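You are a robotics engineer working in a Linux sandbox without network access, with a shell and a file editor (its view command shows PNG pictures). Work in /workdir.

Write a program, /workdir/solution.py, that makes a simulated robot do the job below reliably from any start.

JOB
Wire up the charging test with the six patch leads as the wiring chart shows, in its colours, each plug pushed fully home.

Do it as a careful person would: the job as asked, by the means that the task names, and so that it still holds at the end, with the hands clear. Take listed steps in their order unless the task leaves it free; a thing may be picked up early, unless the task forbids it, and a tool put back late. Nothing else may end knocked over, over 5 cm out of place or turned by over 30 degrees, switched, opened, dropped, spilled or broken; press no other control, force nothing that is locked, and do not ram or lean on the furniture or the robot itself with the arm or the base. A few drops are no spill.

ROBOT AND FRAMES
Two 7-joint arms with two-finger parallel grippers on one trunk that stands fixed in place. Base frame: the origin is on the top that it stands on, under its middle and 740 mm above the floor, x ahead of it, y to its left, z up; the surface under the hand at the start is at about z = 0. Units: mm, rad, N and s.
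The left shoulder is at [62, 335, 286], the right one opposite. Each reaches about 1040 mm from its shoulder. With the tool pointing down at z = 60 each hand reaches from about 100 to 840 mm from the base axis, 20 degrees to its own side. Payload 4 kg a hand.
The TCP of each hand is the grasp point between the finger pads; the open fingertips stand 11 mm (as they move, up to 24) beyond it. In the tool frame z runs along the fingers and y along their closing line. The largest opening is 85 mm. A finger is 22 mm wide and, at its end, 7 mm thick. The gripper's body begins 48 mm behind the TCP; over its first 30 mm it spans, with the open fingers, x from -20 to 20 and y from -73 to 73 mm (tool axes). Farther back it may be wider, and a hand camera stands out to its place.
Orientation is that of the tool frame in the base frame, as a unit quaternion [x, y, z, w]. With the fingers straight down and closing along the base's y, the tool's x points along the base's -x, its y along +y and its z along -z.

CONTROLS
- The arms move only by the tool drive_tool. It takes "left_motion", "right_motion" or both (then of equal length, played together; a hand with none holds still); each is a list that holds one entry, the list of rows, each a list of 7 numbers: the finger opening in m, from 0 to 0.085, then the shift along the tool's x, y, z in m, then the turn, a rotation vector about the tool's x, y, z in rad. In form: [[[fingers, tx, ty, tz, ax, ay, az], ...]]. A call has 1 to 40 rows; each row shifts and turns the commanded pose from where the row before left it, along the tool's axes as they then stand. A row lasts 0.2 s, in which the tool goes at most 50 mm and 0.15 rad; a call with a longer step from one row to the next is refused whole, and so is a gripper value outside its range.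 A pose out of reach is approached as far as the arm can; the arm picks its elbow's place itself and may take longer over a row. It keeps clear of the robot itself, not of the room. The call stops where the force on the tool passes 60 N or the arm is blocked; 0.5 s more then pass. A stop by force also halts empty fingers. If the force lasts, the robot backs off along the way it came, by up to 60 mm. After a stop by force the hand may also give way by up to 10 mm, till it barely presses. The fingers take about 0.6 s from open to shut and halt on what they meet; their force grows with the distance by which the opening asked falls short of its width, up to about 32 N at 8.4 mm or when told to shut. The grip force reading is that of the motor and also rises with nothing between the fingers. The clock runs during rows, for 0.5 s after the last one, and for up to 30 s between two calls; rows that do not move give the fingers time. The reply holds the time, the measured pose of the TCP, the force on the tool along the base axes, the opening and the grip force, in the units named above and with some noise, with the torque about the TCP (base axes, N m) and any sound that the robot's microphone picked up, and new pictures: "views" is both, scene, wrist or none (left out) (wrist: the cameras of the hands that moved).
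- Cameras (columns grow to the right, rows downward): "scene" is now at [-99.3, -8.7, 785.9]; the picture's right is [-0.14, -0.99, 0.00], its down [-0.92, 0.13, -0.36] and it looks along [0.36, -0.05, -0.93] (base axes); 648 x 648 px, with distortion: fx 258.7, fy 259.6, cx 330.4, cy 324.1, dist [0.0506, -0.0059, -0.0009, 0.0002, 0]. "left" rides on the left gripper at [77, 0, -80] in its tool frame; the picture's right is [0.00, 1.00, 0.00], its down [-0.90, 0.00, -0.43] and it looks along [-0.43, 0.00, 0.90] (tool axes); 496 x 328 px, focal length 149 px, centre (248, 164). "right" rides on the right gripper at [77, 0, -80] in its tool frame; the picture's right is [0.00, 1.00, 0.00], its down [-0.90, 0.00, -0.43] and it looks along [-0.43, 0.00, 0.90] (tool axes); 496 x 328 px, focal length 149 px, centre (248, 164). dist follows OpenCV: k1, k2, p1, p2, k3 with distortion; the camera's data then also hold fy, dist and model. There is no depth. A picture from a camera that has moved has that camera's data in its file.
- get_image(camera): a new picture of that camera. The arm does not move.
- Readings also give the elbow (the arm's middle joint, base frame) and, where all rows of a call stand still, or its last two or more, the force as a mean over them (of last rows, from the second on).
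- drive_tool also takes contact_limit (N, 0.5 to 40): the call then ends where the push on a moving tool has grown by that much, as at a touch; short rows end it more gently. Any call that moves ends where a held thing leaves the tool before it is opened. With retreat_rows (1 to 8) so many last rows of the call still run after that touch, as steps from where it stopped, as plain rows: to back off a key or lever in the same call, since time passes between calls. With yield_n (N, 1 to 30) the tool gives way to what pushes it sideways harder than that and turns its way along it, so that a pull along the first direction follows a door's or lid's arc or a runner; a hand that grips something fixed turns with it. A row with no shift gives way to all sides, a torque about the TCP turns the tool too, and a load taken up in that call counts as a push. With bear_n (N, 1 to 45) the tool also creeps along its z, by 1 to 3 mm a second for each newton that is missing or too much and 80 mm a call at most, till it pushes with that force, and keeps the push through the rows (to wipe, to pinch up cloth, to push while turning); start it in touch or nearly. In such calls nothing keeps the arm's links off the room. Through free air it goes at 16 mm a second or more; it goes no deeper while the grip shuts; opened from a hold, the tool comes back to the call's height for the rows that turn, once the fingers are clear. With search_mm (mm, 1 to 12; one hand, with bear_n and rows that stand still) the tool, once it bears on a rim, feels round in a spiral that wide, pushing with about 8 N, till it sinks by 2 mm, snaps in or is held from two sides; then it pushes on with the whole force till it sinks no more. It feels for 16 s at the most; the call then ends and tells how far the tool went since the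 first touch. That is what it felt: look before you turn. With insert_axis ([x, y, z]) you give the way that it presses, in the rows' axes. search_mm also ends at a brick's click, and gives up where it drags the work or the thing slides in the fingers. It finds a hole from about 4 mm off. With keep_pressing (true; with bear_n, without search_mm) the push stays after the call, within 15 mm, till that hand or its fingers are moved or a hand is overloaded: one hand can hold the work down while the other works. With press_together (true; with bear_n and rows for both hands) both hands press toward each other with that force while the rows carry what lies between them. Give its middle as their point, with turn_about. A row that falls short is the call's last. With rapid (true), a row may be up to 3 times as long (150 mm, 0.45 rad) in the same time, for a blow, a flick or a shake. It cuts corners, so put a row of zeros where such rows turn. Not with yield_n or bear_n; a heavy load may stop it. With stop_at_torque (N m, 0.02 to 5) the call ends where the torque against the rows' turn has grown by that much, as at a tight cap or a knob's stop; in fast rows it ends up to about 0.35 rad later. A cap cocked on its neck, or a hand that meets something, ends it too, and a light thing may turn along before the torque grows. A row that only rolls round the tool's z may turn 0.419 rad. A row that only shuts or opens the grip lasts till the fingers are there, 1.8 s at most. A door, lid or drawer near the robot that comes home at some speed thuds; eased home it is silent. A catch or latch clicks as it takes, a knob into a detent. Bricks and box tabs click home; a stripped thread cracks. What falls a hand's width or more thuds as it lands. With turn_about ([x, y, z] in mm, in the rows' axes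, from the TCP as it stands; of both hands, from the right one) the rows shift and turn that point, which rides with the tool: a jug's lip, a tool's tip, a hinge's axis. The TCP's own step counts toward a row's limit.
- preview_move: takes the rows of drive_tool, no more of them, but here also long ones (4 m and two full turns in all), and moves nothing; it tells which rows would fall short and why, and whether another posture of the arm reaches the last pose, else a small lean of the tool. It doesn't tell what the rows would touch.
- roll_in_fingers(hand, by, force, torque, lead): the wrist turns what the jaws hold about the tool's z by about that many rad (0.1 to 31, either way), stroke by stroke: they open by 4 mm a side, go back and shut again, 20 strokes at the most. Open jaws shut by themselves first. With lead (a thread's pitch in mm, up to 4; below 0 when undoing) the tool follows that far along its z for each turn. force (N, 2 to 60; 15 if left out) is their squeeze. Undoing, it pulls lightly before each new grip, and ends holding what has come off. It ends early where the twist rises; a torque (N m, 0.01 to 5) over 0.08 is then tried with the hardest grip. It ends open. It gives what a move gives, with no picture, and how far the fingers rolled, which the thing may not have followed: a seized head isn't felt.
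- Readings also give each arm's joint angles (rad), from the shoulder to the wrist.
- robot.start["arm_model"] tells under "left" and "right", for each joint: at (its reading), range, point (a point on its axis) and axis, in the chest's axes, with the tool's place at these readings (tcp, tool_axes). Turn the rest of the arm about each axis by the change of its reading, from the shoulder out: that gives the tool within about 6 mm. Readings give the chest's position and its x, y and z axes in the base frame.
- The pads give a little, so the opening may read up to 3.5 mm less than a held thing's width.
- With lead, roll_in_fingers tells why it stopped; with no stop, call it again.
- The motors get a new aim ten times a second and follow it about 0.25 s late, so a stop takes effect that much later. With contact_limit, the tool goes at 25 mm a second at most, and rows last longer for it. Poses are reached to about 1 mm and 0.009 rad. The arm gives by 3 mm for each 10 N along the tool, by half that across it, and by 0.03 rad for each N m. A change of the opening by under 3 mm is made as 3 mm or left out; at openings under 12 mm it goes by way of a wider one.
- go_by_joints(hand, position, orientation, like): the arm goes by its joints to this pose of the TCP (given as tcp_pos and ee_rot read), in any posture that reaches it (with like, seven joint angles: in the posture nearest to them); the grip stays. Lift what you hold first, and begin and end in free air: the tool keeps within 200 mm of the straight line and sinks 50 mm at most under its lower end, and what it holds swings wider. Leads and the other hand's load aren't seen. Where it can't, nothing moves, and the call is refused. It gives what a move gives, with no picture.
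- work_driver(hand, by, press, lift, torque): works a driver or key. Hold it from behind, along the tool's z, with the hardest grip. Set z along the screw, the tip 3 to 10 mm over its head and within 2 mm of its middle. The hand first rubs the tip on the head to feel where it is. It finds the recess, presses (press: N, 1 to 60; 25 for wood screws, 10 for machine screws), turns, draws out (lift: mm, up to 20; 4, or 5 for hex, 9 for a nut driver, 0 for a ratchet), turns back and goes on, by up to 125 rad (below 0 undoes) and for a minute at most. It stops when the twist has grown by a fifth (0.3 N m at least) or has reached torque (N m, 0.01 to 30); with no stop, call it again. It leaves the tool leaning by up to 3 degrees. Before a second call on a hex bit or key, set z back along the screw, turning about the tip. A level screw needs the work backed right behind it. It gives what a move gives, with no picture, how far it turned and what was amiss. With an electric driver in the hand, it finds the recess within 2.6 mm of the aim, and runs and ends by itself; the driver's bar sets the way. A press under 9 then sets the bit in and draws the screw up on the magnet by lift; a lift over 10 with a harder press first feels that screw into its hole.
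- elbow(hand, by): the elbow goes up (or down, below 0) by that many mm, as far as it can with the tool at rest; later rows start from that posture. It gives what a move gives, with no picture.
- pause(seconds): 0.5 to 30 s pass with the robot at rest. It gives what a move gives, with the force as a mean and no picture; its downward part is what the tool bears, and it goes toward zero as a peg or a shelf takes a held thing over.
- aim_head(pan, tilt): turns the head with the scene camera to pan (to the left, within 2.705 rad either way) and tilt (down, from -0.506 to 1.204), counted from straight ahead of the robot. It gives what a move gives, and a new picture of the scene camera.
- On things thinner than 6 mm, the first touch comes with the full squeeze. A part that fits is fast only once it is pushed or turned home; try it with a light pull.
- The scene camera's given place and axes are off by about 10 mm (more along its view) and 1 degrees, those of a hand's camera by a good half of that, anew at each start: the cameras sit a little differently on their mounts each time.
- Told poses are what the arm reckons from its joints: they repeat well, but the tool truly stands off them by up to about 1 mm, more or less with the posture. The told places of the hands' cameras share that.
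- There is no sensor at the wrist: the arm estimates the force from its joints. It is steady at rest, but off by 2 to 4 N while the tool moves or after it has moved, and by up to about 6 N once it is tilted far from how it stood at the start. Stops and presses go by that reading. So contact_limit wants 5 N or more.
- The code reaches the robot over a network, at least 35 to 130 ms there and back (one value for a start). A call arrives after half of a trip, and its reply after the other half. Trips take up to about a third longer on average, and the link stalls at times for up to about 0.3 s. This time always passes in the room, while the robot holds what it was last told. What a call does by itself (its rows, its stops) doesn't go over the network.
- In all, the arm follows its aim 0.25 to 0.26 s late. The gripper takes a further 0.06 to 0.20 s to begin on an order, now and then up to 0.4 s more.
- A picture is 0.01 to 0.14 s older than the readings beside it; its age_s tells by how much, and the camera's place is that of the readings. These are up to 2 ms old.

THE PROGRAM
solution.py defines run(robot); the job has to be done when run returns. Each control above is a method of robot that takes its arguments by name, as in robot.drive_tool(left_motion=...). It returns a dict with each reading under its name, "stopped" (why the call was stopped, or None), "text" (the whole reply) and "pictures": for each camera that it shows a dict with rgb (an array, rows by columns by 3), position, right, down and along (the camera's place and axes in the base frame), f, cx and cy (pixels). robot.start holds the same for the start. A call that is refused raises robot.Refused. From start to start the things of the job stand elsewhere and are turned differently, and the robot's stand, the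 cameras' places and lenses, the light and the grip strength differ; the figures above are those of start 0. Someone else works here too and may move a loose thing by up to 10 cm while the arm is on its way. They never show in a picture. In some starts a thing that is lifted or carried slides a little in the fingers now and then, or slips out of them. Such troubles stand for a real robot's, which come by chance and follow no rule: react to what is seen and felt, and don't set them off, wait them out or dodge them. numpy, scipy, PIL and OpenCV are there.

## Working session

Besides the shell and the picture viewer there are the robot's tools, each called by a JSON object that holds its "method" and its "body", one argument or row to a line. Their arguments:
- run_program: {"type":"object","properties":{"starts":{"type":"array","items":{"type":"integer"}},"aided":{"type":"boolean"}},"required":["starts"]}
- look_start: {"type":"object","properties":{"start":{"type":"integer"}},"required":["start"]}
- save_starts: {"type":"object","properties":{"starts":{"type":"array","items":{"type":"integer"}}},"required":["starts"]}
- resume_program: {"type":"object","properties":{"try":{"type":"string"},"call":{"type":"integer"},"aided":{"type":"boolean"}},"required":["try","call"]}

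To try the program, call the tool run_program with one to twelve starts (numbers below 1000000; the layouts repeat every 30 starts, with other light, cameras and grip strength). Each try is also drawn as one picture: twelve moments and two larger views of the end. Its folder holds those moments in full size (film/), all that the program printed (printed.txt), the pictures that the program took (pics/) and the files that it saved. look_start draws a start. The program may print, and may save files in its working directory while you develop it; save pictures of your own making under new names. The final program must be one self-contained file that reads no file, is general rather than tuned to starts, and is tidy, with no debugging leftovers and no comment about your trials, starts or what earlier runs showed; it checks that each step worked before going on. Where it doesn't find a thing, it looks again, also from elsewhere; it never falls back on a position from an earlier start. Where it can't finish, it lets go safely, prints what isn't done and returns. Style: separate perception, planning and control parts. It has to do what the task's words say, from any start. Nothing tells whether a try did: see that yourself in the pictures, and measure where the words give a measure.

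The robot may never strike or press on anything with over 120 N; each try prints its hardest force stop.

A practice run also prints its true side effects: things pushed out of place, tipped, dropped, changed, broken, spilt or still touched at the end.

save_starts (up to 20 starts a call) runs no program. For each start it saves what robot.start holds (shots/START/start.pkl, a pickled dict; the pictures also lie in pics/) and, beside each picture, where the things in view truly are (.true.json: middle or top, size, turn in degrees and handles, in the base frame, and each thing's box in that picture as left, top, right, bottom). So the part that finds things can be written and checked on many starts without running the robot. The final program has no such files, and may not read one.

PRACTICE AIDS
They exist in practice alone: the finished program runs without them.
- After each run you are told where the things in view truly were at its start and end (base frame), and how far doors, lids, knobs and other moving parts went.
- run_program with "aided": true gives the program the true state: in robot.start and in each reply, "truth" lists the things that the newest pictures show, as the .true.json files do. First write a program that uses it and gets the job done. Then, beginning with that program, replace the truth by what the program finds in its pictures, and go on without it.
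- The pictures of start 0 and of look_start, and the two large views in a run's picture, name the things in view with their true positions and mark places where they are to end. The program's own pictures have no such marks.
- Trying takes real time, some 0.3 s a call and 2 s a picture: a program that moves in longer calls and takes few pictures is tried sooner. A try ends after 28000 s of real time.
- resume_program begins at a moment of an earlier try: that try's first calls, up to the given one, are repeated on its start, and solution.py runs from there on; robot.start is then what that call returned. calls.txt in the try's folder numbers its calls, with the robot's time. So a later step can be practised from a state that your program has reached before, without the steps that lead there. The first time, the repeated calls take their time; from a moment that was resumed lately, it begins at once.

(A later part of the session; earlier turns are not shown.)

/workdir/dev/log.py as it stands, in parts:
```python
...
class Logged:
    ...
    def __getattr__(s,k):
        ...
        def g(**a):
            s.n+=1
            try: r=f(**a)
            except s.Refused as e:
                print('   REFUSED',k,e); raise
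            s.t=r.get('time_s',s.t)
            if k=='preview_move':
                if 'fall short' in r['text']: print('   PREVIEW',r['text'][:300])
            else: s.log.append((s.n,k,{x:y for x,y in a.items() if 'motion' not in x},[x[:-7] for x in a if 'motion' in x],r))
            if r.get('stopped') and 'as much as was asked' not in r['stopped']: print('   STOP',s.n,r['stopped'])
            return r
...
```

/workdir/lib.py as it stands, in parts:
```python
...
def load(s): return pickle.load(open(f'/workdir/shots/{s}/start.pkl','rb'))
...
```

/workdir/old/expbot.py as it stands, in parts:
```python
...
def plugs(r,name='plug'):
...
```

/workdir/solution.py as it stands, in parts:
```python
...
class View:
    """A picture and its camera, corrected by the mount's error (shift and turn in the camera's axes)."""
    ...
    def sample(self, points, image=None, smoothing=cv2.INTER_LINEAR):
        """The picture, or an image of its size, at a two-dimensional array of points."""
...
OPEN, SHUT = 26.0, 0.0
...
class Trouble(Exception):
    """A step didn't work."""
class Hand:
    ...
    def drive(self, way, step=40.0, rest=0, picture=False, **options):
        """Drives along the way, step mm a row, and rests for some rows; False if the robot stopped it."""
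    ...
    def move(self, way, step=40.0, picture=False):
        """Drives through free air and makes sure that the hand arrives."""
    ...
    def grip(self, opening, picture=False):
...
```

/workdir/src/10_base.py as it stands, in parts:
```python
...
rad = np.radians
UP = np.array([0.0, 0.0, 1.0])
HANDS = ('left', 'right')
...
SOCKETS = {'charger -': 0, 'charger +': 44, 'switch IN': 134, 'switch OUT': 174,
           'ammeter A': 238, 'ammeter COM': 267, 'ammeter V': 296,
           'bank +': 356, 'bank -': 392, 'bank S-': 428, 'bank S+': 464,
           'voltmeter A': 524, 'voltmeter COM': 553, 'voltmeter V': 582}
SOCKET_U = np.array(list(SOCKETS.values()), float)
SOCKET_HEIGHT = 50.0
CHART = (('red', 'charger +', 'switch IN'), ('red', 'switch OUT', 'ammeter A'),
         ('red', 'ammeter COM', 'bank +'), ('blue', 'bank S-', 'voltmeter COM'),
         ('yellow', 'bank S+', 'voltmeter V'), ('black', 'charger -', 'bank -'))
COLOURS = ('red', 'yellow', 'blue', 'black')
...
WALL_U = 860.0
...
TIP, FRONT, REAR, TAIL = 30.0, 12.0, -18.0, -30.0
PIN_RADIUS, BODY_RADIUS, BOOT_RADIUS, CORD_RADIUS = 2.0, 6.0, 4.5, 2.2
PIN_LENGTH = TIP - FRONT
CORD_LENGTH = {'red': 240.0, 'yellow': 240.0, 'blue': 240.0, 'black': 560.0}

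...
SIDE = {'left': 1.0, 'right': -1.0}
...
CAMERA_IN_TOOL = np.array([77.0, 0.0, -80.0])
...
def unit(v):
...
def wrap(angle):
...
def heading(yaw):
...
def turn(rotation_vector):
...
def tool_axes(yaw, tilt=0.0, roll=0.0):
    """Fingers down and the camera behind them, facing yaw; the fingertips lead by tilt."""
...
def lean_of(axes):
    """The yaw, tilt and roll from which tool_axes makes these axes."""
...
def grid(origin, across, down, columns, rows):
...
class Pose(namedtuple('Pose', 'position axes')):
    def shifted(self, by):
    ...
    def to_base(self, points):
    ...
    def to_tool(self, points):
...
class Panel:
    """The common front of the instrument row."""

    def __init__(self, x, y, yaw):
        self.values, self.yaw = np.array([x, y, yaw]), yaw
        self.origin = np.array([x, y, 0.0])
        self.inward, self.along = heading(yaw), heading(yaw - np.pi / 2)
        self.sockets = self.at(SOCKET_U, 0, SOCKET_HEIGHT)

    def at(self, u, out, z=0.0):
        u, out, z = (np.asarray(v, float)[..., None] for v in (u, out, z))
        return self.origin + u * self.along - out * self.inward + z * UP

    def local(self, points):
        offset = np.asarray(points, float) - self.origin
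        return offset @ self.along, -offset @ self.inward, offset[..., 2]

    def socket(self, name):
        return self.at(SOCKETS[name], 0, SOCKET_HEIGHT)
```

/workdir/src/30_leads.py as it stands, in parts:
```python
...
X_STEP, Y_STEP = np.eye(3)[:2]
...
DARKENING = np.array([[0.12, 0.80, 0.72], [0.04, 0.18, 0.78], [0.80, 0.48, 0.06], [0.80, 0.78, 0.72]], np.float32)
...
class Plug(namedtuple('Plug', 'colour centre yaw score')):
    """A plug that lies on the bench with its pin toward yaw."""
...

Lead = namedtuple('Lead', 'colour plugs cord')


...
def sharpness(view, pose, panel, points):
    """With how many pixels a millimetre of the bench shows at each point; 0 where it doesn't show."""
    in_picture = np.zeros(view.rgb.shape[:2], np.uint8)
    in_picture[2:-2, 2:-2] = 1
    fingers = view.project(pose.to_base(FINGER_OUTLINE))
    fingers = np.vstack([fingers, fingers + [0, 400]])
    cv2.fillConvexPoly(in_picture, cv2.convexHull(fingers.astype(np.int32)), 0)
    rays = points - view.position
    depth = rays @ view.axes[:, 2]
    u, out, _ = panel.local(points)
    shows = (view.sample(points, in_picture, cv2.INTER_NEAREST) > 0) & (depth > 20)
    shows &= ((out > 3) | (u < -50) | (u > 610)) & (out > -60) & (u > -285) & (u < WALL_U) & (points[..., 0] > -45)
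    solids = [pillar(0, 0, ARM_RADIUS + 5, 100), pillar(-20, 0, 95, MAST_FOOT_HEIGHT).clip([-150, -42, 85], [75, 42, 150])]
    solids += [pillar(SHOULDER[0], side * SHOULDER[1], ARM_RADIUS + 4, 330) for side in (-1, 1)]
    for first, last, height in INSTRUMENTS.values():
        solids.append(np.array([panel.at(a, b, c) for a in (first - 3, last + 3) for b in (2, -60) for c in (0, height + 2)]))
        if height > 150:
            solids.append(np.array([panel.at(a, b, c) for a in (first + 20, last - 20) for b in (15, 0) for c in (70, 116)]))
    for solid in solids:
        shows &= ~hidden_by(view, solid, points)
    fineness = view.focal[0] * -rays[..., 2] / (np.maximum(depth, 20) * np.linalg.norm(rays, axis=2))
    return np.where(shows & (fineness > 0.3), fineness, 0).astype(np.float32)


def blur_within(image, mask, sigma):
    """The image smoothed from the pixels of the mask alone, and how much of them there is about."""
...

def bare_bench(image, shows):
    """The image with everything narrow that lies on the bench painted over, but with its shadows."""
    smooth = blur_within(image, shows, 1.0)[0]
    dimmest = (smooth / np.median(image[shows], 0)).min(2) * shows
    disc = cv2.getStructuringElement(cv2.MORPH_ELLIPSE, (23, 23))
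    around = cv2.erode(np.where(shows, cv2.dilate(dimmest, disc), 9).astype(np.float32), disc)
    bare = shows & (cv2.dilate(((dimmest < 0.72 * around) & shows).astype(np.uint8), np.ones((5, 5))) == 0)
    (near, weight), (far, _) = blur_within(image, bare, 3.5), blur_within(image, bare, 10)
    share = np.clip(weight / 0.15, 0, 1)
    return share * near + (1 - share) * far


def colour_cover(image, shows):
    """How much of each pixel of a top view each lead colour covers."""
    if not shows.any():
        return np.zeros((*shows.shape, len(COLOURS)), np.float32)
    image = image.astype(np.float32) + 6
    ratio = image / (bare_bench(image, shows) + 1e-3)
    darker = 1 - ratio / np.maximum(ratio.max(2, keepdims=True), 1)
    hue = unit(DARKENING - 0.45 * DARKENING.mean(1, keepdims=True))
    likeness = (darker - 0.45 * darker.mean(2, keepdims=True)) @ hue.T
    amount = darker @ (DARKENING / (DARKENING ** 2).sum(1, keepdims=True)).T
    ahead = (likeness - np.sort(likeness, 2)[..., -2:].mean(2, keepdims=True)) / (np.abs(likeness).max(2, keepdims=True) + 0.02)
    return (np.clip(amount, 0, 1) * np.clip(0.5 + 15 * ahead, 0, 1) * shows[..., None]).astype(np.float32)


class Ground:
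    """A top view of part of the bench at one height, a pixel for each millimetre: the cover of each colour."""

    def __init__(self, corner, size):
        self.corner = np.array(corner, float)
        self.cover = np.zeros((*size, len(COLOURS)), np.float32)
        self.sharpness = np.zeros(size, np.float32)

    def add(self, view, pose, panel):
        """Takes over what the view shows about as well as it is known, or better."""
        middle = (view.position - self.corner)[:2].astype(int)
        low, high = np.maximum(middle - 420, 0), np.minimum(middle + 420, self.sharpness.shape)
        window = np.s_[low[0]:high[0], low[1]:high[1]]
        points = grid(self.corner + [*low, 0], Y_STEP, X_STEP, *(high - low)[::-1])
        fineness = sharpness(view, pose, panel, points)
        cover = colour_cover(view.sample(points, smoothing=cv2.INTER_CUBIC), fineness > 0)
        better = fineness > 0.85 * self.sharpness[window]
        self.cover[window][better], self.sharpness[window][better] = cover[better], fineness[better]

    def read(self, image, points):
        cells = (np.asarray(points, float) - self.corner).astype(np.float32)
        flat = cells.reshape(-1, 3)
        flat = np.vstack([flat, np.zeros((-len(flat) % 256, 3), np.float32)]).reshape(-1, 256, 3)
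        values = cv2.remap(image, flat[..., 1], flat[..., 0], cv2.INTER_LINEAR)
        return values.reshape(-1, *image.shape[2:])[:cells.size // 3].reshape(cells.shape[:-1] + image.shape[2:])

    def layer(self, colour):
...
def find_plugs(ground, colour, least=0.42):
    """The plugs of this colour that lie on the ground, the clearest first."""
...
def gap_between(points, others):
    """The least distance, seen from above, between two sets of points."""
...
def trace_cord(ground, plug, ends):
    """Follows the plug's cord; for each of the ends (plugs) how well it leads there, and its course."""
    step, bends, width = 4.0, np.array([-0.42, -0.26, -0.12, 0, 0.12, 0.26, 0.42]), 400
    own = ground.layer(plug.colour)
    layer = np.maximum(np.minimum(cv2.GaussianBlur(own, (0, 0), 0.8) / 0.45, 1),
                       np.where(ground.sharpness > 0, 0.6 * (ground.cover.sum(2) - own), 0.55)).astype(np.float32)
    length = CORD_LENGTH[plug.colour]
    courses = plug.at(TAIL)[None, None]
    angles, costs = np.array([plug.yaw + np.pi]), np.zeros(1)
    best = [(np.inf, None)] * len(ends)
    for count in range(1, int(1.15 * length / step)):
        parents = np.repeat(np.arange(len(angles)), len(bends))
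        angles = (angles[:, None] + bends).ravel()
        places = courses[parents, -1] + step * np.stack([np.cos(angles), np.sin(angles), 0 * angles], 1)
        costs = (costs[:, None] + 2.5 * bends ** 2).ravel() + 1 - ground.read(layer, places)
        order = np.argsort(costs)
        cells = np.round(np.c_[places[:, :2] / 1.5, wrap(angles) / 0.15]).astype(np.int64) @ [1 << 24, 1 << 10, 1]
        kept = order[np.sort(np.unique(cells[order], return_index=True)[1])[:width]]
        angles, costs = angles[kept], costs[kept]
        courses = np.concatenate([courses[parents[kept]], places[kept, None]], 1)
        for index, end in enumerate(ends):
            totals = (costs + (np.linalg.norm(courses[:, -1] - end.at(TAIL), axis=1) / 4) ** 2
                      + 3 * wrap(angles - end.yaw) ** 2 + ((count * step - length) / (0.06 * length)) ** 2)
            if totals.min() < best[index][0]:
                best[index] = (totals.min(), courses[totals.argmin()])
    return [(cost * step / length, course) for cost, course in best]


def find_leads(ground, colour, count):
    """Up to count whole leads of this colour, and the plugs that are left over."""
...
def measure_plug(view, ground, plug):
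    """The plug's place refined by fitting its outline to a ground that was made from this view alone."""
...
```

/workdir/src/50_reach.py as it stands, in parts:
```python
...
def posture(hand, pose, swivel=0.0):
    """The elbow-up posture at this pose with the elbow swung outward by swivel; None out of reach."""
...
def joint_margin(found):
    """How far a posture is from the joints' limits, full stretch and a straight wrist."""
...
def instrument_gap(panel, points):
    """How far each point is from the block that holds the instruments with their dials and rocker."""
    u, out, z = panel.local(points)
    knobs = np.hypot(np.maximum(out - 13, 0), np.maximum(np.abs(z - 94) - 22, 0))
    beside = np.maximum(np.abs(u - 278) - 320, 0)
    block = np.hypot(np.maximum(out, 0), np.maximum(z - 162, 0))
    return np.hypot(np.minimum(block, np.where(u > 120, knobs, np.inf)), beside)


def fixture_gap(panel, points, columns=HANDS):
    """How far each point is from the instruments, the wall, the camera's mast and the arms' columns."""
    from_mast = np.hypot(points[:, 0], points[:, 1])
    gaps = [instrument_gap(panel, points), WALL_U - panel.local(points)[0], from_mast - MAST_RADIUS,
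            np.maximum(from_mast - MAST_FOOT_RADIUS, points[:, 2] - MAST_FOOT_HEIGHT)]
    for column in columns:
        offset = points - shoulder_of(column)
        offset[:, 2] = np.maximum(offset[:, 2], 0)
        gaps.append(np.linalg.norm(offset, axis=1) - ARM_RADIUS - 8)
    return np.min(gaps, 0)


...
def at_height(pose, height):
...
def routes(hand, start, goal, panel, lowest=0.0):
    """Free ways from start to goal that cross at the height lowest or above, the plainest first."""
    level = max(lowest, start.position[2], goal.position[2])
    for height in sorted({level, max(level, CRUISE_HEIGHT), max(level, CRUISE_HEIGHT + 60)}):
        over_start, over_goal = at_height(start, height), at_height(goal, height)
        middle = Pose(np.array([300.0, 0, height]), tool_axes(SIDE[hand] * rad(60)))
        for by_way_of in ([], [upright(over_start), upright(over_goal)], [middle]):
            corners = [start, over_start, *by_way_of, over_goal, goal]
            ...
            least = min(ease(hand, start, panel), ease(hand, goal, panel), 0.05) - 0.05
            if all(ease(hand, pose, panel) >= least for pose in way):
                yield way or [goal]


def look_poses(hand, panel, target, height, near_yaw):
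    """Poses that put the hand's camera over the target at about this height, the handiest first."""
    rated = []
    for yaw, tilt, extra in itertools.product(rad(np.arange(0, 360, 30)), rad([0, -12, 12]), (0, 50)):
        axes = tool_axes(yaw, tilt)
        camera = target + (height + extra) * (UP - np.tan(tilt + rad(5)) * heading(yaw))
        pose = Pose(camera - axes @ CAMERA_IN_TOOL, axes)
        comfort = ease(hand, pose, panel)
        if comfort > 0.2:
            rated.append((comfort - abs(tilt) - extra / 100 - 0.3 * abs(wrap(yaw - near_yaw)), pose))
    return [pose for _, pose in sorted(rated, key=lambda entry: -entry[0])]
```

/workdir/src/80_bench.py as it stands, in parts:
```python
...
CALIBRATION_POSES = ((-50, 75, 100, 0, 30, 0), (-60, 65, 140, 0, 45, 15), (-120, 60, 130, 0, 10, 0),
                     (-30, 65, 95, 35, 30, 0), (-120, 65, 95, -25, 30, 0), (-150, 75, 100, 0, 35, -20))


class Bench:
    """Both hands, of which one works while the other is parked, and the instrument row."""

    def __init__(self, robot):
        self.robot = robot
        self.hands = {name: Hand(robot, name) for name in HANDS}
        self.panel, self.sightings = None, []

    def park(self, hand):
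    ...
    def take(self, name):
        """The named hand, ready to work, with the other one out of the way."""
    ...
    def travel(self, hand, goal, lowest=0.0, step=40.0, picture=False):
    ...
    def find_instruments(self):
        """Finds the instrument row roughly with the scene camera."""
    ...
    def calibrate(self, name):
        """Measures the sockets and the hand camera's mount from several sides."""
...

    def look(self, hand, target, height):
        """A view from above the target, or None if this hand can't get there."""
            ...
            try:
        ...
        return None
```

View /workdir/view/a.png

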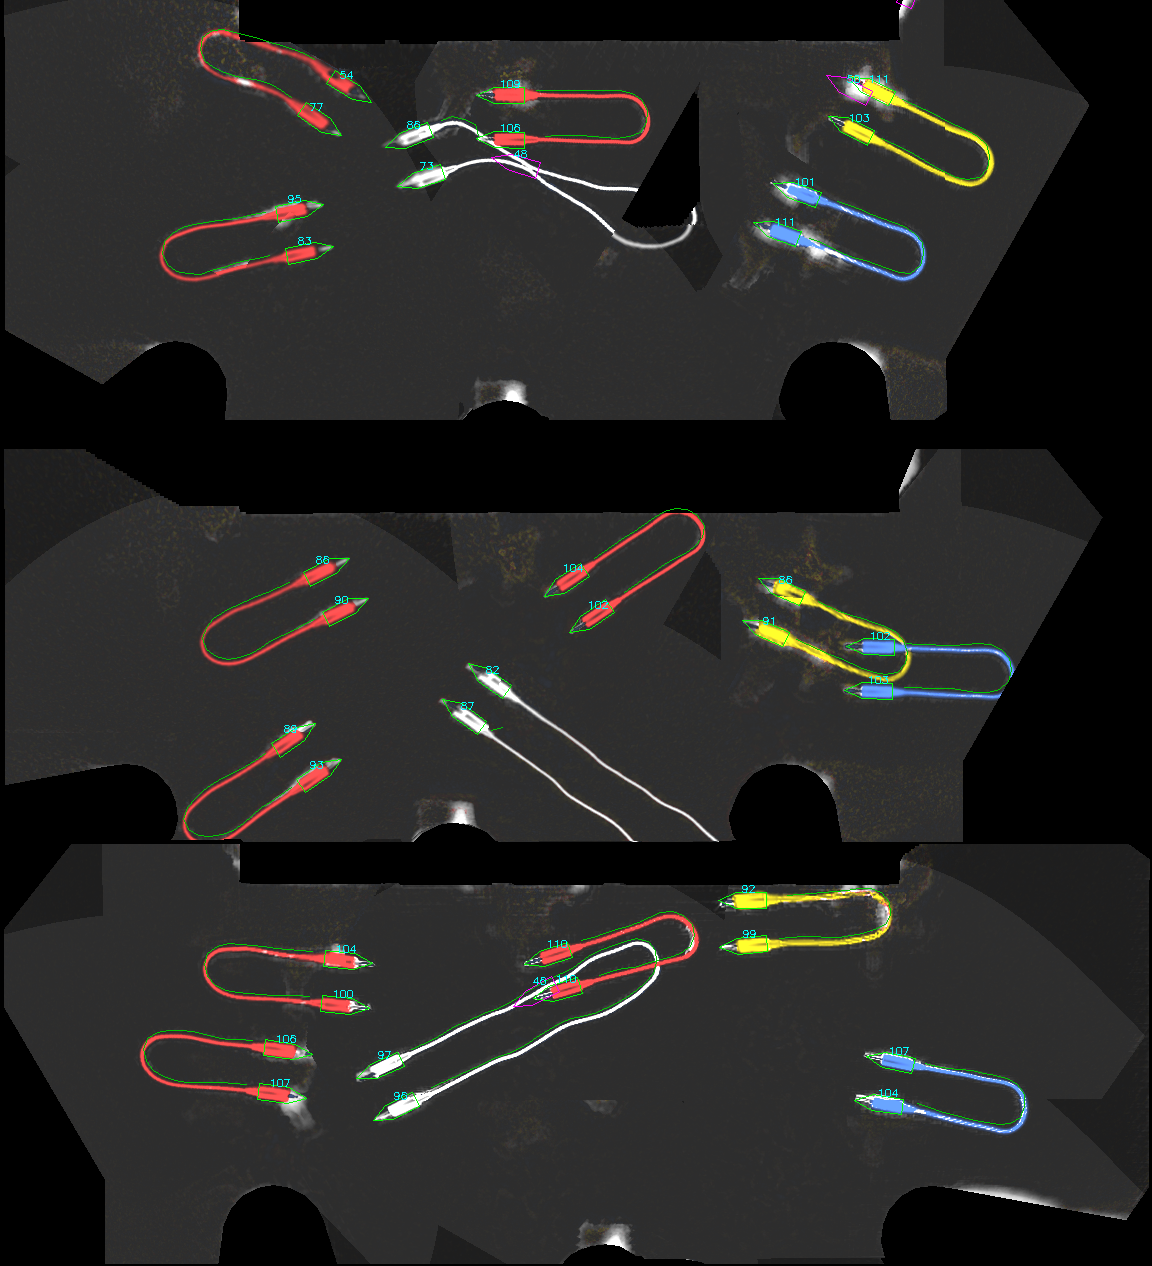

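```bash
cd /workdir; python3 - <<'EOF'
s=open('src/30_leads.py').read()
a=s.index('def bare_bench');b=s.index('class Ground')
s=s[:a]+'''def bare_bench(image, shows):
    """The top view with everything narrow painted over, and by what share each pixel is a narrow dip."""
    dimmest = (blur_within(image, shows, 0.8)[0] / np.median(image[shows], 0)).min(2) * shows
    disc = cv2.getStructuringElement(cv2.MORPH_ELLIPSE, (21, 21))
    around = cv2.erode(np.where(shows, cv2.dilate(dimmest, disc), 9).astype(np.float32), disc)
    dip = (1 - dimmest / (around + 1e-6)) * shows
    bare = shows & (cv2.dilate((dip > 0.28).astype(np.uint8), np.ones((5, 5))) == 0)
    (near, weight), (far, _) = blur_within(image, bare, 3.5), blur_within(image, bare, 10)
    share = np.clip(weight / 0.15, 0, 1)
    return share * near + (1 - share) * far + 1e-3, dip


def colour_cover(image, shows):
    """How much of each pixel of a top view each lead colour covers, and how well lit it is (up to 1)."""
    image = image.astype(np.float32) + 6
    bench, dip = bare_bench(image, shows)
    ratio = image / bench
    darker = 1 - ratio / np.maximum(ratio.max(2, keepdims=True), 1)
    hue = unit(DARKENING - 0.45 * DARKENING.mean(1, keepdims=True))
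    likeness = (darker - 0.45 * darker.mean(2, keepdims=True)) @ hue.T
    amount = darker @ (DARKENING / (DARKENING ** 2).sum(1, keepdims=True)).T
    brownish = (ratio[..., 0] - ratio[..., 2]) / (ratio.mean(2) + 0.1)
    amount[..., -1] = np.minimum(amount[..., -1], dip / 0.7) * np.clip(1.4 - 4 * brownish, 0.3, 1)
    ahead = (likeness - np.sort(likeness, 2)[..., -2:].mean(2, keepdims=True)) / (np.abs(likeness).max(2, keepdims=True) + 0.02)
    cover = np.clip(amount, 0, 1) * np.clip(0.5 + 15 * ahead, 0, 1) * shows[..., None]
    light = bench[..., 1] / np.percentile(bench[..., 1][shows], 70)
    return cover.astype(np.float32), cv2.erode(np.where(shows, np.minimum(light, 1), 1).astype(np.float32), np.ones((15, 15)))


'''+s[b:]
s=s.replace('''        cover = colour_cover(view.sample(points, smoothing=cv2.INTER_CUBIC), fineness > 0)
        better = fineness > 0.85 * self.sharpness[window]
''','''        if not fineness.any():
            return
        cover, light = colour_cover(view.sample(points, smoothing=cv2.INTER_CUBIC), fineness > 0)
        from_edge = cv2.distanceTransform((fineness > 0).astype(np.uint8), cv2.DIST_L2, 3)
        fineness *= (0.6 + 0.4 * light) * np.minimum(0.7 + from_edge / 40, 1)
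        better = fineness > 0.9 * self.sharpness[window]
''')
s=s.replace('''    def read(self, image, points):''','''    def near(self, points, reach):
        """The mask of the cells within reach of any of the points."""
        mask = np.zeros(self.sharpness.shape, np.uint8)
        for row, column in np.round(np.reshape(points, (-1, 3)) - self.corner)[:, :2].astype(int).tolist():
            cv2.circle(mask, (column, row), int(reach), 1, -1)
        return mask > 0

    def forget(self, points=None, reach=0):
        """Marks the ground round the points, or all of it, as unseen."""
        stale = np.s_[:] if points is None else self.near(points, reach)
        self.cover[stale], self.sharpness[stale] = 0, 0

    def read(self, image, points):''')
s=s.replace('''Lead = namedtuple('Lead', 'colour plugs cord')
''','''    def spine(self):
        return self.at(np.arange(TAIL, TIP + 1, 4))


class Lead(namedtuple('Lead', 'colour plugs cord')):
    """A lead's loose plugs and the points along its cord."""

    def spine(self):
        return np.vstack([self.cord] + [plug.spine() for plug in self.plugs])
''').replace("np.pi / 2)\n\n\n    def spine","np.pi / 2)\n\n    def spine")
s=s.replace('''            if totals.min() < best[index][0]:''','''            if count * step > 0.7 * length and totals.min() < best[index][0]:''')
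s=s.replace("return [(cost * step / length, course) for cost, course in best]","return [(cost * step / length, course) for cost, course in best]")
open('src/30_leads.py','w').write(s)

s=open('src/10_base.py').read()
s=s.replace('''    """The common front of the instrument row."""
''','''    """The common front of the instrument row, and the colour of the plug in each socket that has one."""
''').replace('''        self.sockets = self.at(SOCKET_U, 0, SOCKET_HEIGHT)
''','''        self.sockets = self.at(SOCKET_U, 0, SOCKET_HEIGHT)
        self.plugged = {}
''').replace('''    def socket(self, name):
        return self.at(SOCKETS[name], 0, SOCKET_HEIGHT)
''','''    def socket(self, name, out=0.0):
        return self.at(SOCKETS[name], out, SOCKET_HEIGHT)
''').replace("PIN_LENGTH = TIP - FRONT\n","PIN_LENGTH, STANDS_OUT = TIP - FRONT, FRONT - TAIL\n")
open('src/10_base.py','w').write(s)

s=open('src/30_leads.py').read()
s=s.replace('''    for solid in solids:
''','''    for socket in panel.plugged:
        solids.append(np.array([panel.socket(socket, out) + side * panel.along + rise * UP
                                for out in (0, STANDS_OUT - 6) for side in (-9, 9) for rise in (-7, 7)]))
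    for solid in solids:
''')
open('src/30_leads.py','w').write(s)

s=open('src/50_reach.py').read()
s=s.replace('''    for column in columns:''','''    u, out, z = panel.local(points)
    for socket in panel.plugged:
        gaps.append(np.hypot(np.maximum(out - STANDS_OUT, 0), np.maximum(np.hypot(u - SOCKETS[socket], z - SOCKET_HEIGHT) - 12, 0)))
    for column in columns:''')
a=s.index('def look_poses')
s=s[:a]+'''def look_poses(hand, panel, target, height, near_yaw):
    """Poses that put the hand's camera over the target at about this height, the handiest first."""
    rated = []
    for swing, tilt, extra in itertools.product(rad(np.arange(-150, 181, 30)), rad([0, -15, 15]), (0, 50, 100)):
        axes = tool_axes(near_yaw + swing, tilt)
        camera = target + (height + extra) * (UP - np.tan(tilt + rad(3)) * heading(near_yaw + swing))
        pose = Pose(camera - axes @ CAMERA_IN_TOOL, axes)
        comfort = ease(hand, pose, panel)
        if comfort > 0.2 and panel.local(camera)[1] > 30:
            rated.append((comfort - 0.5 * abs(tilt) - extra / 100 - 0.3 * abs(swing), pose))
    return [pose for _, pose in sorted(rated, key=lambda entry: -entry[0])]

'''
s=s.replace('''            if all(ease(hand, pose, panel) >= least for pose in way):
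                yield way or [goal]
''','''            if all(ease(hand, pose, panel) >= least for pose in way):
                yield way or [goal]
''')
open('src/50_reach.py','w').write(s)
EOF
cat > src/60_plan.py <<'EOF'

# ======================================================================================================
# Planning: grasps, places and the next step
# ======================================================================================================

PAD_END, PAD_HALF_WIDTH = 24.0, 11.0
HANGING_HEIGHT = 245.0  # of the TCP, with a short lead's other plug clear of the bench
PAIR_SPACING = 56.0


class Grasp(namedtuple('Grasp', 'hand flip tilt station')):
    """The fingertips touch the bench beside a plug, at station along it; flip puts the camera at the pin's side."""

    def pose(self, plug):
        axes = tool_axes(plug.yaw + np.pi * self.flip, self.tilt)
        pad_end = plug.at(self.station) * [1, 1, 0] + PAD_HALF_WIDTH * abs(np.sin(self.tilt)) * UP
        return Pose(pad_end - PAD_END * axes[:, 2], axes)

    def ease(self, plug, panel, heights=(0, 50)):
        pose = self.pose(plug)
        return min(ease(self.hand, pose.shifted(height * UP), panel) for height in heights)


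def inserting_grasp(hand):
    """The grasp that keeps the fingers clear of the panel and the dials when the plug is home."""
    return Grasp(hand, 0, rad(22), -4.3)


CARRYING_GRASPS = [Grasp(hand, flip, rad(tilt), -3 + (-1) ** flip * tilt / 5.5) for hand in HANDS
                   for flip in (0, 1) for tilt in (0, 12, -12, 24, -24, 36, -36)]


def inserting_roll(hand, panel, socket):
    """The least roll about the pin with which the hand reaches the socket at ease, and that ease."""
    plug = Plug(None, panel.socket(socket, FRONT), panel.yaw, 0)
    level = inserting_grasp(hand).pose(plug).shifted((SOCKET_HEIGHT - BODY_RADIUS) * UP)
    rated = []
    for roll in rad([0, 7, 14, 21]) * -SIDE[hand]:
        spin = turn(roll * panel.inward)
        pose = Pose(plug.centre + spin @ (level.position - plug.centre), spin @ level.axes)
        reach = min(joint_margin(posture(hand, pose.shifted(-out * panel.inward), 0.3)) for out in (0, 70))
        rated.append((min(reach / 0.15, 1) - abs(roll), roll))
    comfort, roll = max(rated)
    return roll, comfort


def inserting_hands(panel, socket):
    comforts = {hand: inserting_roll(hand, panel, socket)[1] for hand in HANDS}
    return [hand for hand in HANDS if comforts[hand] >= min(max(comforts.values()), 0.7)]


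Insert = namedtuple('Insert', 'cost lead plug grasp socket')
Lay = namedtuple('Lay', 'cost lead plug grasp place landing')  # landing: where the other plug is to come down


class Planner:
    """Rates the steps that are open with the leads as they lie now."""

    def __init__(self, ground, panel, leads, setbacks, working_hand):
        self.ground, self.panel, self.leads = ground, panel, leads
        self.setbacks, self.working_hand = setbacks, working_hand
        self.taken = cv2.GaussianBlur(ground.cover.max(2), (0, 0), 0.8) > 0.42
        self.hands = {socket: inserting_hands(panel, socket) for socket in SOCKETS}

    def room_without(self, points):
        """The distance from each cell to the nearest thing, leaving out what lies along the points."""
        taken = (self.taken & ~self.ground.near(points, 10)) | (self.ground.sharpness == 0) & ~self.ground.near(points, 25)
        for lead in self.leads:
            spine = lead.spine()
            taken |= self.ground.near(spine[cKDTree(points[:, :2]).query(spine[:, :2])[0] > 2], 3)
        return cv2.distanceTransform((~taken).astype(np.uint8), cv2.DIST_L2, 3)

    def crowding(self, plug):
        """How much lies where the fingers come down beside the plug: 0 if nothing, 1 for about a cord."""
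        beside = plug.at(*np.meshgrid(np.arange(-19, 10, 2), np.r_[-19:-8:2, 9:20:2]))
        return self.ground.read(self.taken.astype(np.float32), beside).sum() / 10

    def buried(self, lead):
        """At how many places another lead lies on top of this one."""
        spine, own = lead.spine(), cv2.dilate(self.ground.layer(lead.colour), np.ones((2, 2)))
        count = 0.0
        for other in self.leads:
            if other is not lead:
                touching = spine[cKDTree(other.spine()[:, :2]).query(spine[:, :2])[0] < 6]
                if len(touching):
                    around = touching[:, None] + 1.3 * np.array([[0, 0, 0], X_STEP, -X_STEP, Y_STEP, -Y_STEP])
                    count += 0.3 if self.ground.read(own, around).mean(1).min() > 0.35 else 1
        return count

    def grasp_cost(self, grasp, plug, heights=(0, 50)):
        comfort = grasp.ease(plug, self.panel, heights)
        if comfort <= 0:
            return np.inf
        failed = sum(1.5 + 3 * (grasp == tried) for centre, tried in self.setbacks if np.linalg.norm(centre - plug.centre) < 12)
        return 2 * (1 - comfort) + failed + 0.4 * (grasp.hand != self.working_hand)

    def best_inserting(self, plug, socket):
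        """The cost and the grasp for taking the plug straight to the socket."""
        return min(((self.grasp_cost(inserting_grasp(hand), plug), inserting_grasp(hand)) for hand in self.hands[socket]),
                   key=lambda entry: entry[0])

    def strain(self, plug, socket):
        """The cost of leaving the plug where it lies while its other end goes into the socket."""
        anchor = self.panel.socket(socket, STANDS_OUT)
        stretch = np.linalg.norm(plug.at(TAIL) - anchor) - (CORD_LENGTH[plug.colour] - 80)
        in_the_way = gap_between(plug.at([REAR, FRONT]), self.panel.socket(socket, np.arange(10, 100, 20)))
        return max(stretch, 0) / 12 + max(50 - in_the_way, 0) / 10

    def pair_cost(self, first, second, socket, other):
        """The cost of inserting first into socket and then second into other."""
        trail = np.linspace(first.at(TAIL), self.panel.socket(socket, STANDS_OUT + 20), 12)
        across = max(28 - gap_between(second.at([REAR, FRONT]), trail), 0) / 8
        on_the_left = np.cross(heading(second.yaw), first.centre - second.centre)[2] > 0
        twisted = on_the_left != (SOCKETS[socket] < SOCKETS[other])
        return self.strain(second, socket) + across + 1.5 * twisted

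    def covering(self, lead, sockets):
        """The cost of the loose leads that this one would lie on once it is wired."""
        low, high = sorted(SOCKETS[socket] for socket in sockets)
        cost = 0.0
        for other in self.leads:
            if other is not lead:
                for weight, points in ((1.0, other.cord), *((2.0, plug.spine()) for plug in other.plugs)):
                    u, out, _ = self.panel.local(points)
                    cost += weight * np.any((u > low - 20) & (u < high + 20) & (out < 135))
        return cost

    def places(self, colour, low, high):
        """Plugs lying in front of the sockets from low to high, and farther off, each with a cost for its place."""
        for u, out, swing in itertools.product(np.arange(low - 160, high + 161, 16), (70, 85, 100, 120, 145, 180, 220),
                                               rad([0, 25, -25, 55, -55, 90, -90])):
            yield Plug(colour, self.panel.at(u, out, BODY_RADIUS), self.panel.yaw + swing, 1), 0.7 * abs(swing) + abs(out - 90) / 150

    def tightness(self, room, plugs, margin):
        """For each plug, the cost of having less than this margin of free bench round its fingers' room."""
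        spines = np.array([plug.at([TAIL, REAR, -6, 6, TIP - 8]) for plug in plugs])
        free = (self.ground.read(room, spines) + [10, 0, 0, 0, 12]).min(1)
        return np.maximum(21 + margin - free, 0) / 8 + 3 * (free < 19)

    def carrying(self, plug, heights):
        """The grasps that can lift the plug to these heights, each with its cost."""
        rated = [(self.grasp_cost(grasp, plug, heights) + 0.6 * abs(grasp.tilt), grasp) for grasp in CARRYING_GRASPS]
        return sorted(((cost + self.crowding(plug), grasp) for cost, grasp in rated if cost < np.inf), key=lambda entry: entry[0])

    def cheapest_lay(self, lead, plug, grasps, places, heights):
        """The best Lay from grasps (cost, grasp) and places (cost, place, landing, sockets to reach from there)."""
        best = Lay(np.inf, *[None] * 5)
        for place_cost, place, landing, sockets in sorted(places, key=lambda entry: entry[0]) if grasps else ():
            if place_cost + grasps[0][0] >= best.cost:
                break
            onward = sum(min(self.best_inserting(lying, socket)[0], 4) for lying, socket in zip((place, landing), sockets))
            for grasp_cost, grasp in grasps:
                cost = place_cost + onward + grasp_cost
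                if cost >= best.cost:
                    break
                comfort = grasp.ease(place, self.panel, heights)
                if comfort > 0 and cost + 1.5 * (1 - comfort) < best.cost:
                    best = Lay(cost + 1.5 * (1 - comfort), lead, plug, grasp, place, landing)
        return best

    def staging(self, lead, sockets):
        """The best way to lift the whole lead and lay it down ready for these sockets."""
        left, right = sorted(sockets, key=SOCKETS.get)
        room, heights = self.room_without(lead.spine()), (0, 50, HANGING_HEIGHT - 25)
        middles, costs = zip(*self.places(lead.colour, SOCKETS[left], SOCKETS[right]))
        pairs = [[middle._replace(centre=middle.at(0, side * PAIR_SPACING / 2)) for side in (1, -1)] for middle in middles]
        costs = np.array(costs) + [min(self.pair_cost(a, b, left, right), self.pair_cost(b, a, right, left), 8) for a, b in pairs]
        options = []
        for plug, partner in (lead.plugs, lead.plugs[::-1]):
            side = int(np.cross(heading(plug.yaw), partner.centre - plug.centre)[2] > 0)
            held, landing = [pair[side] for pair in pairs], [pair[1 - side] for pair in pairs]
            totals = costs + self.tightness(room, held, 5) + self.tightness(room, landing, 16)
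            places = [(*entry, (right, left) if side else (left, right)) for entry in zip(totals, held, landing)]
            options.append(self.cheapest_lay(lead, plug, self.carrying(plug, heights), places, heights))
        return min(options, key=lambda option: option.cost)

    def shifting(self, lead, plug, socket, anchor):
        """The best way to lay one plug ready for the socket while its cord's other end stays at anchor."""
        places, costs = zip(*self.places(plug.colour, SOCKETS[socket], SOCKETS[socket]))
        costs = np.array(costs) + self.tightness(self.room_without(plug.spine()), places, 6)
        slack = CORD_LENGTH[plug.colour] - 80
        rated = [(cost + max(np.linalg.norm(place.at(TAIL) - anchor) - slack, 0) / 10
                  + np.linalg.norm(place.centre - self.panel.socket(socket)) / 200, place, None, (socket,))
                 for cost, place in zip(costs, places) if np.linalg.norm(place.centre - plug.centre) > 25]
        return self.cheapest_lay(lead, plug, self.carrying(plug, (0, 70)), rated, (0, 70))

    def steps_for_plug(self, lead, plug, socket, anchor, extra):
        cost, grasp = self.best_inserting(plug, socket)
        yield Insert(cost + 5 * self.crowding(plug) + extra, lead, plug, grasp, socket)
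        if cost + 5 * self.crowding(plug) > 2.5:
            lay = self.shifting(lead, plug, socket, anchor)
            yield lay._replace(cost=lay.cost + extra + 2.5)

    def steps_for_lead(self, lead, sockets):
        extra = 4 * self.buried(lead) + 2 * self.covering(lead, sockets)
        for (first, second), (socket, other) in itertools.product((lead.plugs, lead.plugs[::-1]), (sockets, sockets[::-1])):
            cost = self.pair_cost(first, second, socket, other)
            if cost < 6 or lead.colour == 'black':
                afterward = min(self.best_inserting(second, other)[0] + 5 * self.crowding(second), 4)
                yield from self.steps_for_plug(lead, first, socket, second.at(TAIL), extra + cost + afterward)
        if lead.colour != 'black':
            lay = self.staging(lead, sockets)
            yield lay._replace(cost=lay.cost + extra + 3)

    def steps(self):
        """All open steps, the best first: a begun lead is finished, and the long black one comes last."""
        plugged = self.panel.plugged
        open_links = [(colour, (a, b)) for colour, a, b in CHART if a not in plugged or b not in plugged]
        found = []
        for colour, sockets in open_links:
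            begun = [socket for socket in sockets if socket in plugged]
            for lead in self.leads:
                if lead.colour == colour and len(lead.plugs) + len(begun) == 2:
                    if begun:
                        socket, = set(sockets) - set(begun)
                        steps = self.steps_for_plug(lead, lead.plugs[0], socket, self.panel.socket(begun[0], STANDS_OUT), -20)
                    else:
                        steps = self.steps_for_lead(lead, sockets)
                    wait = 40 * (colour == 'black' and len(open_links) > 1) - max(map(SOCKETS.get, sockets)) / 400
                    found += [step._replace(cost=step.cost + wait) for step in steps]
        return sorted((step for step in found if step.cost < np.inf), key=lambda step: step.cost)

EOF
python3 - <<'EOF'
s=open('/workdir/src/80_bench.py').read()
a=s.index("    def look(")
s=s[:a]+'''    def look(self, hand, target, height, yaw=None):
        """A view from above the target, or None if this hand can't get there."""
        yaw = lean_of(hand.aim.axes)[0] if yaw is None else yaw
        for pose in look_poses(hand.name, self.panel, target * [1, 1, 0], height, yaw)[:4]:
            try:
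                self.travel(hand, pose, lowest=CLEAR_HEIGHT, picture=True)
            except Trouble:
                continue
            self.ground.add(hand.view(), hand.pose, self.panel)
            return hand.view()
        return None

    def survey(self):
        """Looks at those parts of the bench that haven't been seen since they last changed."""
        cell = 10
        points = grid(self.ground.corner, cell * Y_STEP, cell * X_STEP, *(np.array(self.ground.sharpness.shape[::-1]) // cell))
        u, out, _ = self.panel.local(points)
        wanted = (out > 20) & (u > -170) & (u < 760) & (points[..., 0] > 70)
        wanted &= fixture_gap(self.panel, points.reshape(-1, 3)).reshape(u.shape) > 20
        footprint = cv2.getStructuringElement(cv2.MORPH_ELLIPSE, (21, 21)).astype(np.float32)
        for name in sorted(HANDS, key=lambda name: self.hands[name].parked):
            untried = wanted.copy()
            while True:
                missing = (untried & (self.ground.read(self.ground.sharpness, points) < 0.3)).astype(np.float32)
                if cv2.blur(missing, (5, 5)).max() < 0.35:
                    break
                gain = cv2.filter2D(missing, -1, footprint, borderType=cv2.BORDER_CONSTANT) + 0.3 * cv2.blur(missing, (7, 7)) * 49
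                gain *= (out > 75) / (1 + np.linalg.norm(points - self.hands[name].aim.position * [1, 1, 0], axis=2) / 900)
                target = points[np.unravel_index(gain.argmax(), gain.shape)]
                if look_poses(name, self.panel, target * [1, 1, 0], SURVEY_HEIGHT, 0):
                    self.look(self.take(name), target, SURVEY_HEIGHT)
                    wanted &= np.linalg.norm(points - target, axis=2) > 60
                untried &= np.linalg.norm(points - target, axis=2) > 100

    def leads(self):
        """The leads that aren't wired yet, each with its loose plugs."""
        found = []
        for colour in COLOURS:
            links = [sockets for wanted, *sockets in CHART if wanted == colour]
            begun = [[socket for socket in sockets if socket in self.panel.plugged] for sockets in links]
            if all(len(sockets) == 2 for sockets in begun):
                continue
            whole, singles = find_leads(self.ground, colour, sum(not sockets for sockets in begun))
            found += whole
            for socket, in (sockets for sockets in begun if len(sockets) == 1):
                anchor = self.panel.socket(socket, STANDS_OUT)
                near = [plug for plug in singles if np.linalg.norm(plug.at(TAIL) - anchor) < CORD_LENGTH[colour] + 10]
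                found += [Lead(colour, (plug,), np.linspace(plug.at(TAIL), anchor, 2)) for plug in near[:1]]
        return found

'''
s=s.replace("self.panel, self.sightings = None, []","self.panel, self.ground, self.sightings = None, None, []")
s=s.replace("class Bench:","SURVEY_HEIGHT, CLOSE_HEIGHT = 240.0, 170.0  # of the camera\nCLEAR_HEIGHT = 90.0  # of the TCP, with the fingers over all plugs and cords\n\n\nclass Bench:").replace("(-150, 75, 100, 0, 35, -20))\n\n\n","(-150, 75, 100, 0, 35, -20))\n")
s=s.replace('''    def look(''','''    def prepare(self):
        self.find_instruments()
        for hand in self.hands.values():
            self.park(hand)
        for name in HANDS[::-1]:
            self.calibrate(name)
        self.ground = Ground([-45, self.panel.origin[1] - WALL_U, 4], (int(self.panel.origin[0]) + 105, 1150))

    def look(''')
open('/workdir/src/80_bench.py','w').write(s)
EOF
cat > src/85_act.py <<'EOF'

# ======================================================================================================
# Control: handling a plug
# ======================================================================================================

# Where a probe is made round the expected socket, in this order (sideways, upward).
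PROBES = [(0, 0)] + [(radius * np.sin(angle), radius * np.cos(angle)) for radius, count in ((1.9, 6), (3.7, 12))
                     for angle in sorted(np.arange(count) * 2 * np.pi / count, key=lambda a: -abs(np.cos(a)))]


class Held(namedtuple('Held', 'colour centre axis')):
    """A plug in the fingers, in the tool's frame."""

    def tip(self):
        return self.centre + TIP * self.axis


def find_again(bench, hand, plug, yaw):
    """The plug as a close look shows it now."""
    view = bench.look(hand, plug.centre, CLOSE_HEIGHT, yaw)
    if view is None:
        raise Trouble(f'the {plug.colour} plug cannot be looked at')
    ground = Ground([*(plug.centre[:2] - 90), BODY_RADIUS], (180, 180))
    ground.add(view, hand.pose, bench.panel)
    for seen in find_plugs(ground, plug.colour):
        if np.linalg.norm(seen.centre - plug.centre) < 9 and abs(wrap(seen.yaw - plug.yaw)) < 0.35:
            return measure_plug(view, ground, seen)
    raise Trouble(f'the {plug.colour} plug is no longer where it was')


def touch_down(hand, pose):
    """Lowers the hand gently onto the bench near the pose; how far above the pose it stopped."""
    for _ in range(2):
        hand.drive([pose.shifted(-4 * UP)], step=1.0, contact_limit=6)
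        if hand.pose.position[2] < pose.position[2] + 1.2:
            break
        hand.drive([hand.aim.shifted(2 * UP)])
    return hand.pose.position[2] - pose.position[2]


def check_hold(hand):
    if not 9.5 < hand.width < 14:
        raise Trouble(f'the {hand.name} hand holds no plug (opening {hand.width} mm)')


def pick(bench, hand, plug, grasp, tolerance):
    """Takes the plug from the bench; the fingers may come to rest on something tolerance high."""
    if hand.opening != OPEN:
        hand.grip(OPEN)
    plug = find_again(bench, hand, plug, plug.yaw + np.pi * grasp.flip)
    pose = grasp.pose(plug)
    bench.travel(hand, pose.shifted(40 * UP))
    hand.move([pose.shifted(15 * UP)], step=15)
    if touch_down(hand, pose) > tolerance:
        raise Trouble(f'something lies in the way of the fingers at the {plug.colour} plug')
    hand.grip(SHUT, picture=True)
    check_hold(hand)
    resting = at_height(hand.pose, max(hand.pose.position[2] - 1, pose.position[2]))
    return Held(plug.colour, resting.to_tool(plug.centre) * [1, 0, 1], heading(plug.yaw) @ pose.axes)


def carry(bench, hand, goal, lowest, step=25.0):
    bench.travel(hand, goal, lowest, step)
    check_hold(hand)


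def set_down(hand, pose):
    """Lays the held plug on the bench from just above the pose and draws the hand up."""
    hand.move([pose.shifted(8 * UP)], step=12)
    touch_down(hand, pose)
    hand.drive([hand.aim.shifted(UP)])
    hand.grip(OPEN)
    hand.move([hand.aim.shifted(45 * UP)], step=20)


def lay(bench, step):
    """Moves a plug to its place; with a landing, the whole lead goes there through the air."""
    hand = bench.take(step.grasp.hand)
    pick(bench, hand, step.plug, step.grasp, tolerance=5)
    pose = step.grasp.pose(step.place)
    bench.ground.forget(step.place.centre, 70)
    if step.landing is None:
        bench.ground.forget(np.linspace(step.plug.centre, step.place.centre, 12), 70)
        carry(bench, hand, pose.shifted(50 * UP), CLEAR_HEIGHT)
    else:
        bench.ground.forget(step.landing.at([0, -100]), 80)
        hand.move([at_height(hand.aim, HANGING_HEIGHT)], step=18)
        across = unit(step.place.centre - step.landing.centre)
        over = at_height(pose.shifted(step.landing.centre + 30 * across - step.place.centre), HANGING_HEIGHT)
        carry(bench, hand, over, HANGING_HEIGHT)
        hand.drive([], rest=8, picture=True)
        hand.move([at_height(over, 150), pose.shifted(50 * UP)], step=12)
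    set_down(hand, pose)


class Insertion:
    """Brings a held plug into a socket by feel."""

    def __init__(self, hand, panel, socket, held):
        self.hand, self.panel, self.held = hand, panel, held
        self.mouth = panel.socket(socket)
        self.roll = inserting_roll(hand.name, panel, socket)[0]

    def pose(self, depth, offset=(0, 0), pitch=0.0, swing=0.0):
        """The hand's pose with the pin's tip so deep in the socket and offset sideways and upward."""
        tilt = np.arctan2(self.held.axis[2], -self.held.axis[0])
        axes = turn(swing * UP + pitch * self.panel.along) @ tool_axes(self.panel.yaw, tilt, self.roll)
        tip = self.mouth + depth * self.panel.inward + offset[0] * self.panel.along + offset[1] * UP
        return Pose(tip - axes @ self.held.tip(), axes)

    def tip(self):
        """The tip's depth and its offset by the hand's readings."""
        away = self.hand.pose.to_base(self.held.tip()) - self.mouth
        return away @ self.panel.inward, np.array([away @ self.panel.along, away[2]])

    def probe(self, offset):
        """Lines the tip up and advances it lightly; True if it has gone into the socket."""
        for depth in (-6, -3):
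            self.hand.move([self.pose(depth, offset)], step=4)
        for depth in (3, 6):
            self.hand.drive([self.pose(depth, offset)], step=1.5, rest=1)
            note('   probe', np.round(offset, 1), depth, *self.tip(), self.hand.force)
            if self.tip()[0] < depth - 1.2:
                return self.tip()[0] > 4.2
        return True

    def push(self, offset, force, pitch=0.0, swing=0.0):
        """Pushes up to this force; True if the plug snapped in or is at its full depth."""
        self.hand.drive([self.pose(self.tip()[0], offset, pitch, swing)], step=2)
        self.hand.drive([self.pose(PIN_LENGTH + 2 + 0.8 * force, offset, pitch, swing)], step=1.5, contact_limit=force)
        note('   push', force, pitch, swing, *self.tip(), 'snap' in self.hand.reply['text'], self.hand.width)
        return 'snap' in self.hand.reply['text']

    def back_out(self):
        self.hand.drive([self.hand.aim.shifted(-(self.tip()[0] + 25) * self.panel.inward)], step=3)

    def run(self):
        for offset in PROBES:
            if self.probe(offset):
                break
        else:
            self.back_out()
            raise Trouble('the pin did not find the socket')
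        offset = self.tip()[1]
        for pitch, swing in rad([(0, 0), (4, 0), (-4, 0), (0, 4), (0, -4), (8, 0), (-8, 0)]):
            if self.push(offset, 12, pitch, swing):
                return
            if self.tip()[0] > 9:
                if any(self.push(offset, force, pitch, swing) for force in (24, 40)):
                    return
                break
        self.back_out()
        raise Trouble('the plug did not go home')


def insert(bench, step):
    """Takes a plug from the bench and pushes it home in its socket."""
    hand, panel = bench.take(step.grasp.hand), bench.panel
    held = pick(bench, hand, step.plug, step.grasp, tolerance=2)
    bench.ground.forget(np.linspace(step.plug.at(TAIL), panel.socket(step.socket, 80), 12), 70)
    insertion = Insertion(hand, panel, step.socket, held)
    ready = insertion.pose(-50)
    carry(bench, hand, ready.shifted(25 * UP), CLEAR_HEIGHT)
    hand.drive([], rest=1, picture=True)
    hand.move([insertion.pose(-20)], step=12, picture=True)
    insertion.run()
    panel.plugged[step.socket] = held.colour
    hand.grip(19.0)
    hand.move([hand.aim.shifted(-45 * hand.aim.axes[:, 2])], step=12)

EOF
cat > src/90_job.py <<'EOF'

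# ======================================================================================================
# The job
# ======================================================================================================

MOST_STEPS = 60


def let_go(bench):
    """Brings the working hand back to an empty state above the bench."""
    for hand in bench.hands.values():
        if hand.parked:
            continue
        if hand.opening == SHUT and hand.width > 2 and hand.pose.position[2] > 35:
            away = max(80 - bench.panel.local(hand.pose.position)[1], 0)
            hand.drive([hand.aim.shifted(-away * bench.panel.inward)], step=10, contact_limit=20)
            hand.drive([at_height(hand.aim, 15)], step=5, contact_limit=6)
        if hand.opening != OPEN:
            hand.grip(OPEN)
        hand.drive([at_height(hand.aim, max(hand.aim.position[2], CLEAR_HEIGHT + 30))], step=15, contact_limit=25)


def wire(bench):
    setbacks = []
    for _ in range(MOST_STEPS):
        if len(bench.panel.plugged) == 2 * len(CHART):
            return
        bench.survey()
        working = min(HANDS, key=lambda name: bench.hands[name].parked)
        steps = Planner(bench.ground, bench.panel, bench.leads(), setbacks, working).steps()
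        if not steps:
            setbacks.append((np.zeros(3), None))
            if sum(grasp is None for _, grasp in setbacks) > 2:
                raise Trouble('no step is open')
            bench.ground.forget()
            continue
        step = steps[0]
        try:
            (insert if isinstance(step, Insert) else lay)(bench, step)
        except Trouble as trouble:
            print(f'Trying again: {trouble}.')
            setbacks.append((step.plug.centre, step.grasp))
            let_go(bench)
            bench.ground.forget(step.lead.spine(), 110)
        bench.ground.forget(step.lead.spine(), 45)


def run(robot):
    bench = Bench(robot)
    try:
        bench.prepare()
        wire(bench)
    except Trouble as trouble:
        print(f'Stopped: {trouble}.')
        let_go(bench)
    plugged = bench.panel.plugged if bench.panel else {}
    for colour, *sockets in CHART:
        for socket in sockets:
            if socket not in plugged:
                print(f'Not done: the {colour} plug for {socket}.')
EOF
cat > dev/hooks.py <<'EOF'

_R=None; _F=None; _N=[0]; _DATA=[]
def note(*a):
    print('[%d %.0f]'%(_R.n,_R.t),*[round(float(x),2) if isinstance(x,(float,np.floating)) else x for x in a],file=_F,flush=True)
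PAL=np.array([[255,40,40],[255,230,0],[60,120,255],[255,255,255]],np.float32)
def _draw(g,leads,step):
    im=np.clip(g.cover@PAL+(g.sharpness>0)[...,None]*np.array([30,30,30])+(g.sharpness>.3)[...,None]*15,0,255).astype('u1')
    px=lambda p:np.round((np.asarray(p)-g.corner)[...,1::-1]).astype(np.int32)
    box=lambda p,c:cv2.polylines(im,[px(p.at([REAR,FRONT,TIP,FRONT,REAR],[9,9,0,-9,-9]))],True,c,1)
    for l in leads:
        for p in l.plugs: box(p,(0,255,0))
    if step:
        cv2.circle(im,tuple(px(step.plug.centre).tolist()),22,(255,0,255))
        if isinstance(step,Lay):
            box(step.place,(255,0,255))
            if step.landing: box(step.landing,(0,255,255))
    return np.ascontiguousarray(im[::-1,::-1,::-1])
def _pl(p): return 'None' if p is None else '%s(%.0f,%.0f,%.0f)'%(p.colour,*_B.panel.local(p.centre)[:2],np.degrees(p.yaw))
def _st(s):
    g=s.grasp;return '%s %.1f %s %s/%d/%.0f -> %s'%(type(s).__name__,s.cost,_pl(s.plug),g.hand,g.flip,np.degrees(g.tilt),s.socket if isinstance(s,Insert) else _pl(s.place)+' '+_pl(s.landing))
_steps=Planner.steps
def _s(self):
    t=time.time();r=_steps(self);_N[0]+=1
    note('PLAN',_N[0],'%.1fs'%(time.time()-t),' '.join(l.colour[:3]+':'+'+'.join('%.0f,%.0f,%.0f'%(*self.panel.local(p.centre)[:2],np.degrees(p.yaw)) for p in l.plugs) for l in self.leads))
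    for s in r[:1]: note('  ',_st(s))
    cv2.imwrite('map%02d.png'%_N[0],_draw(self.ground,self.leads,r[0] if r else None))
    pickle.dump((self.ground.corner,(self.ground.cover*255).astype('u1'),(self.ground.sharpness*200).clip(0,255).astype('u1'),self.panel.values,dict(self.panel.plugged),[(c,tuple(g) if g else None) for c,g in self.setbacks],self.working_hand),gzip.open('plan%02d.pkl.gz'%_N[0],'wb',1))
    return r
Planner.steps=_s
import gzip
_init=Bench.__init__
def _i(self,r):
    global _B; _B=self; _init(self,r)
Bench.__init__=_i
_tinit=Trouble.__init__
def _t(self,*a): _tinit(self,*a); note('TROUBLE',*a)
Trouble.__init__=_t
_pick=pick
def pick(bench,hand,plug,grasp,tolerance):
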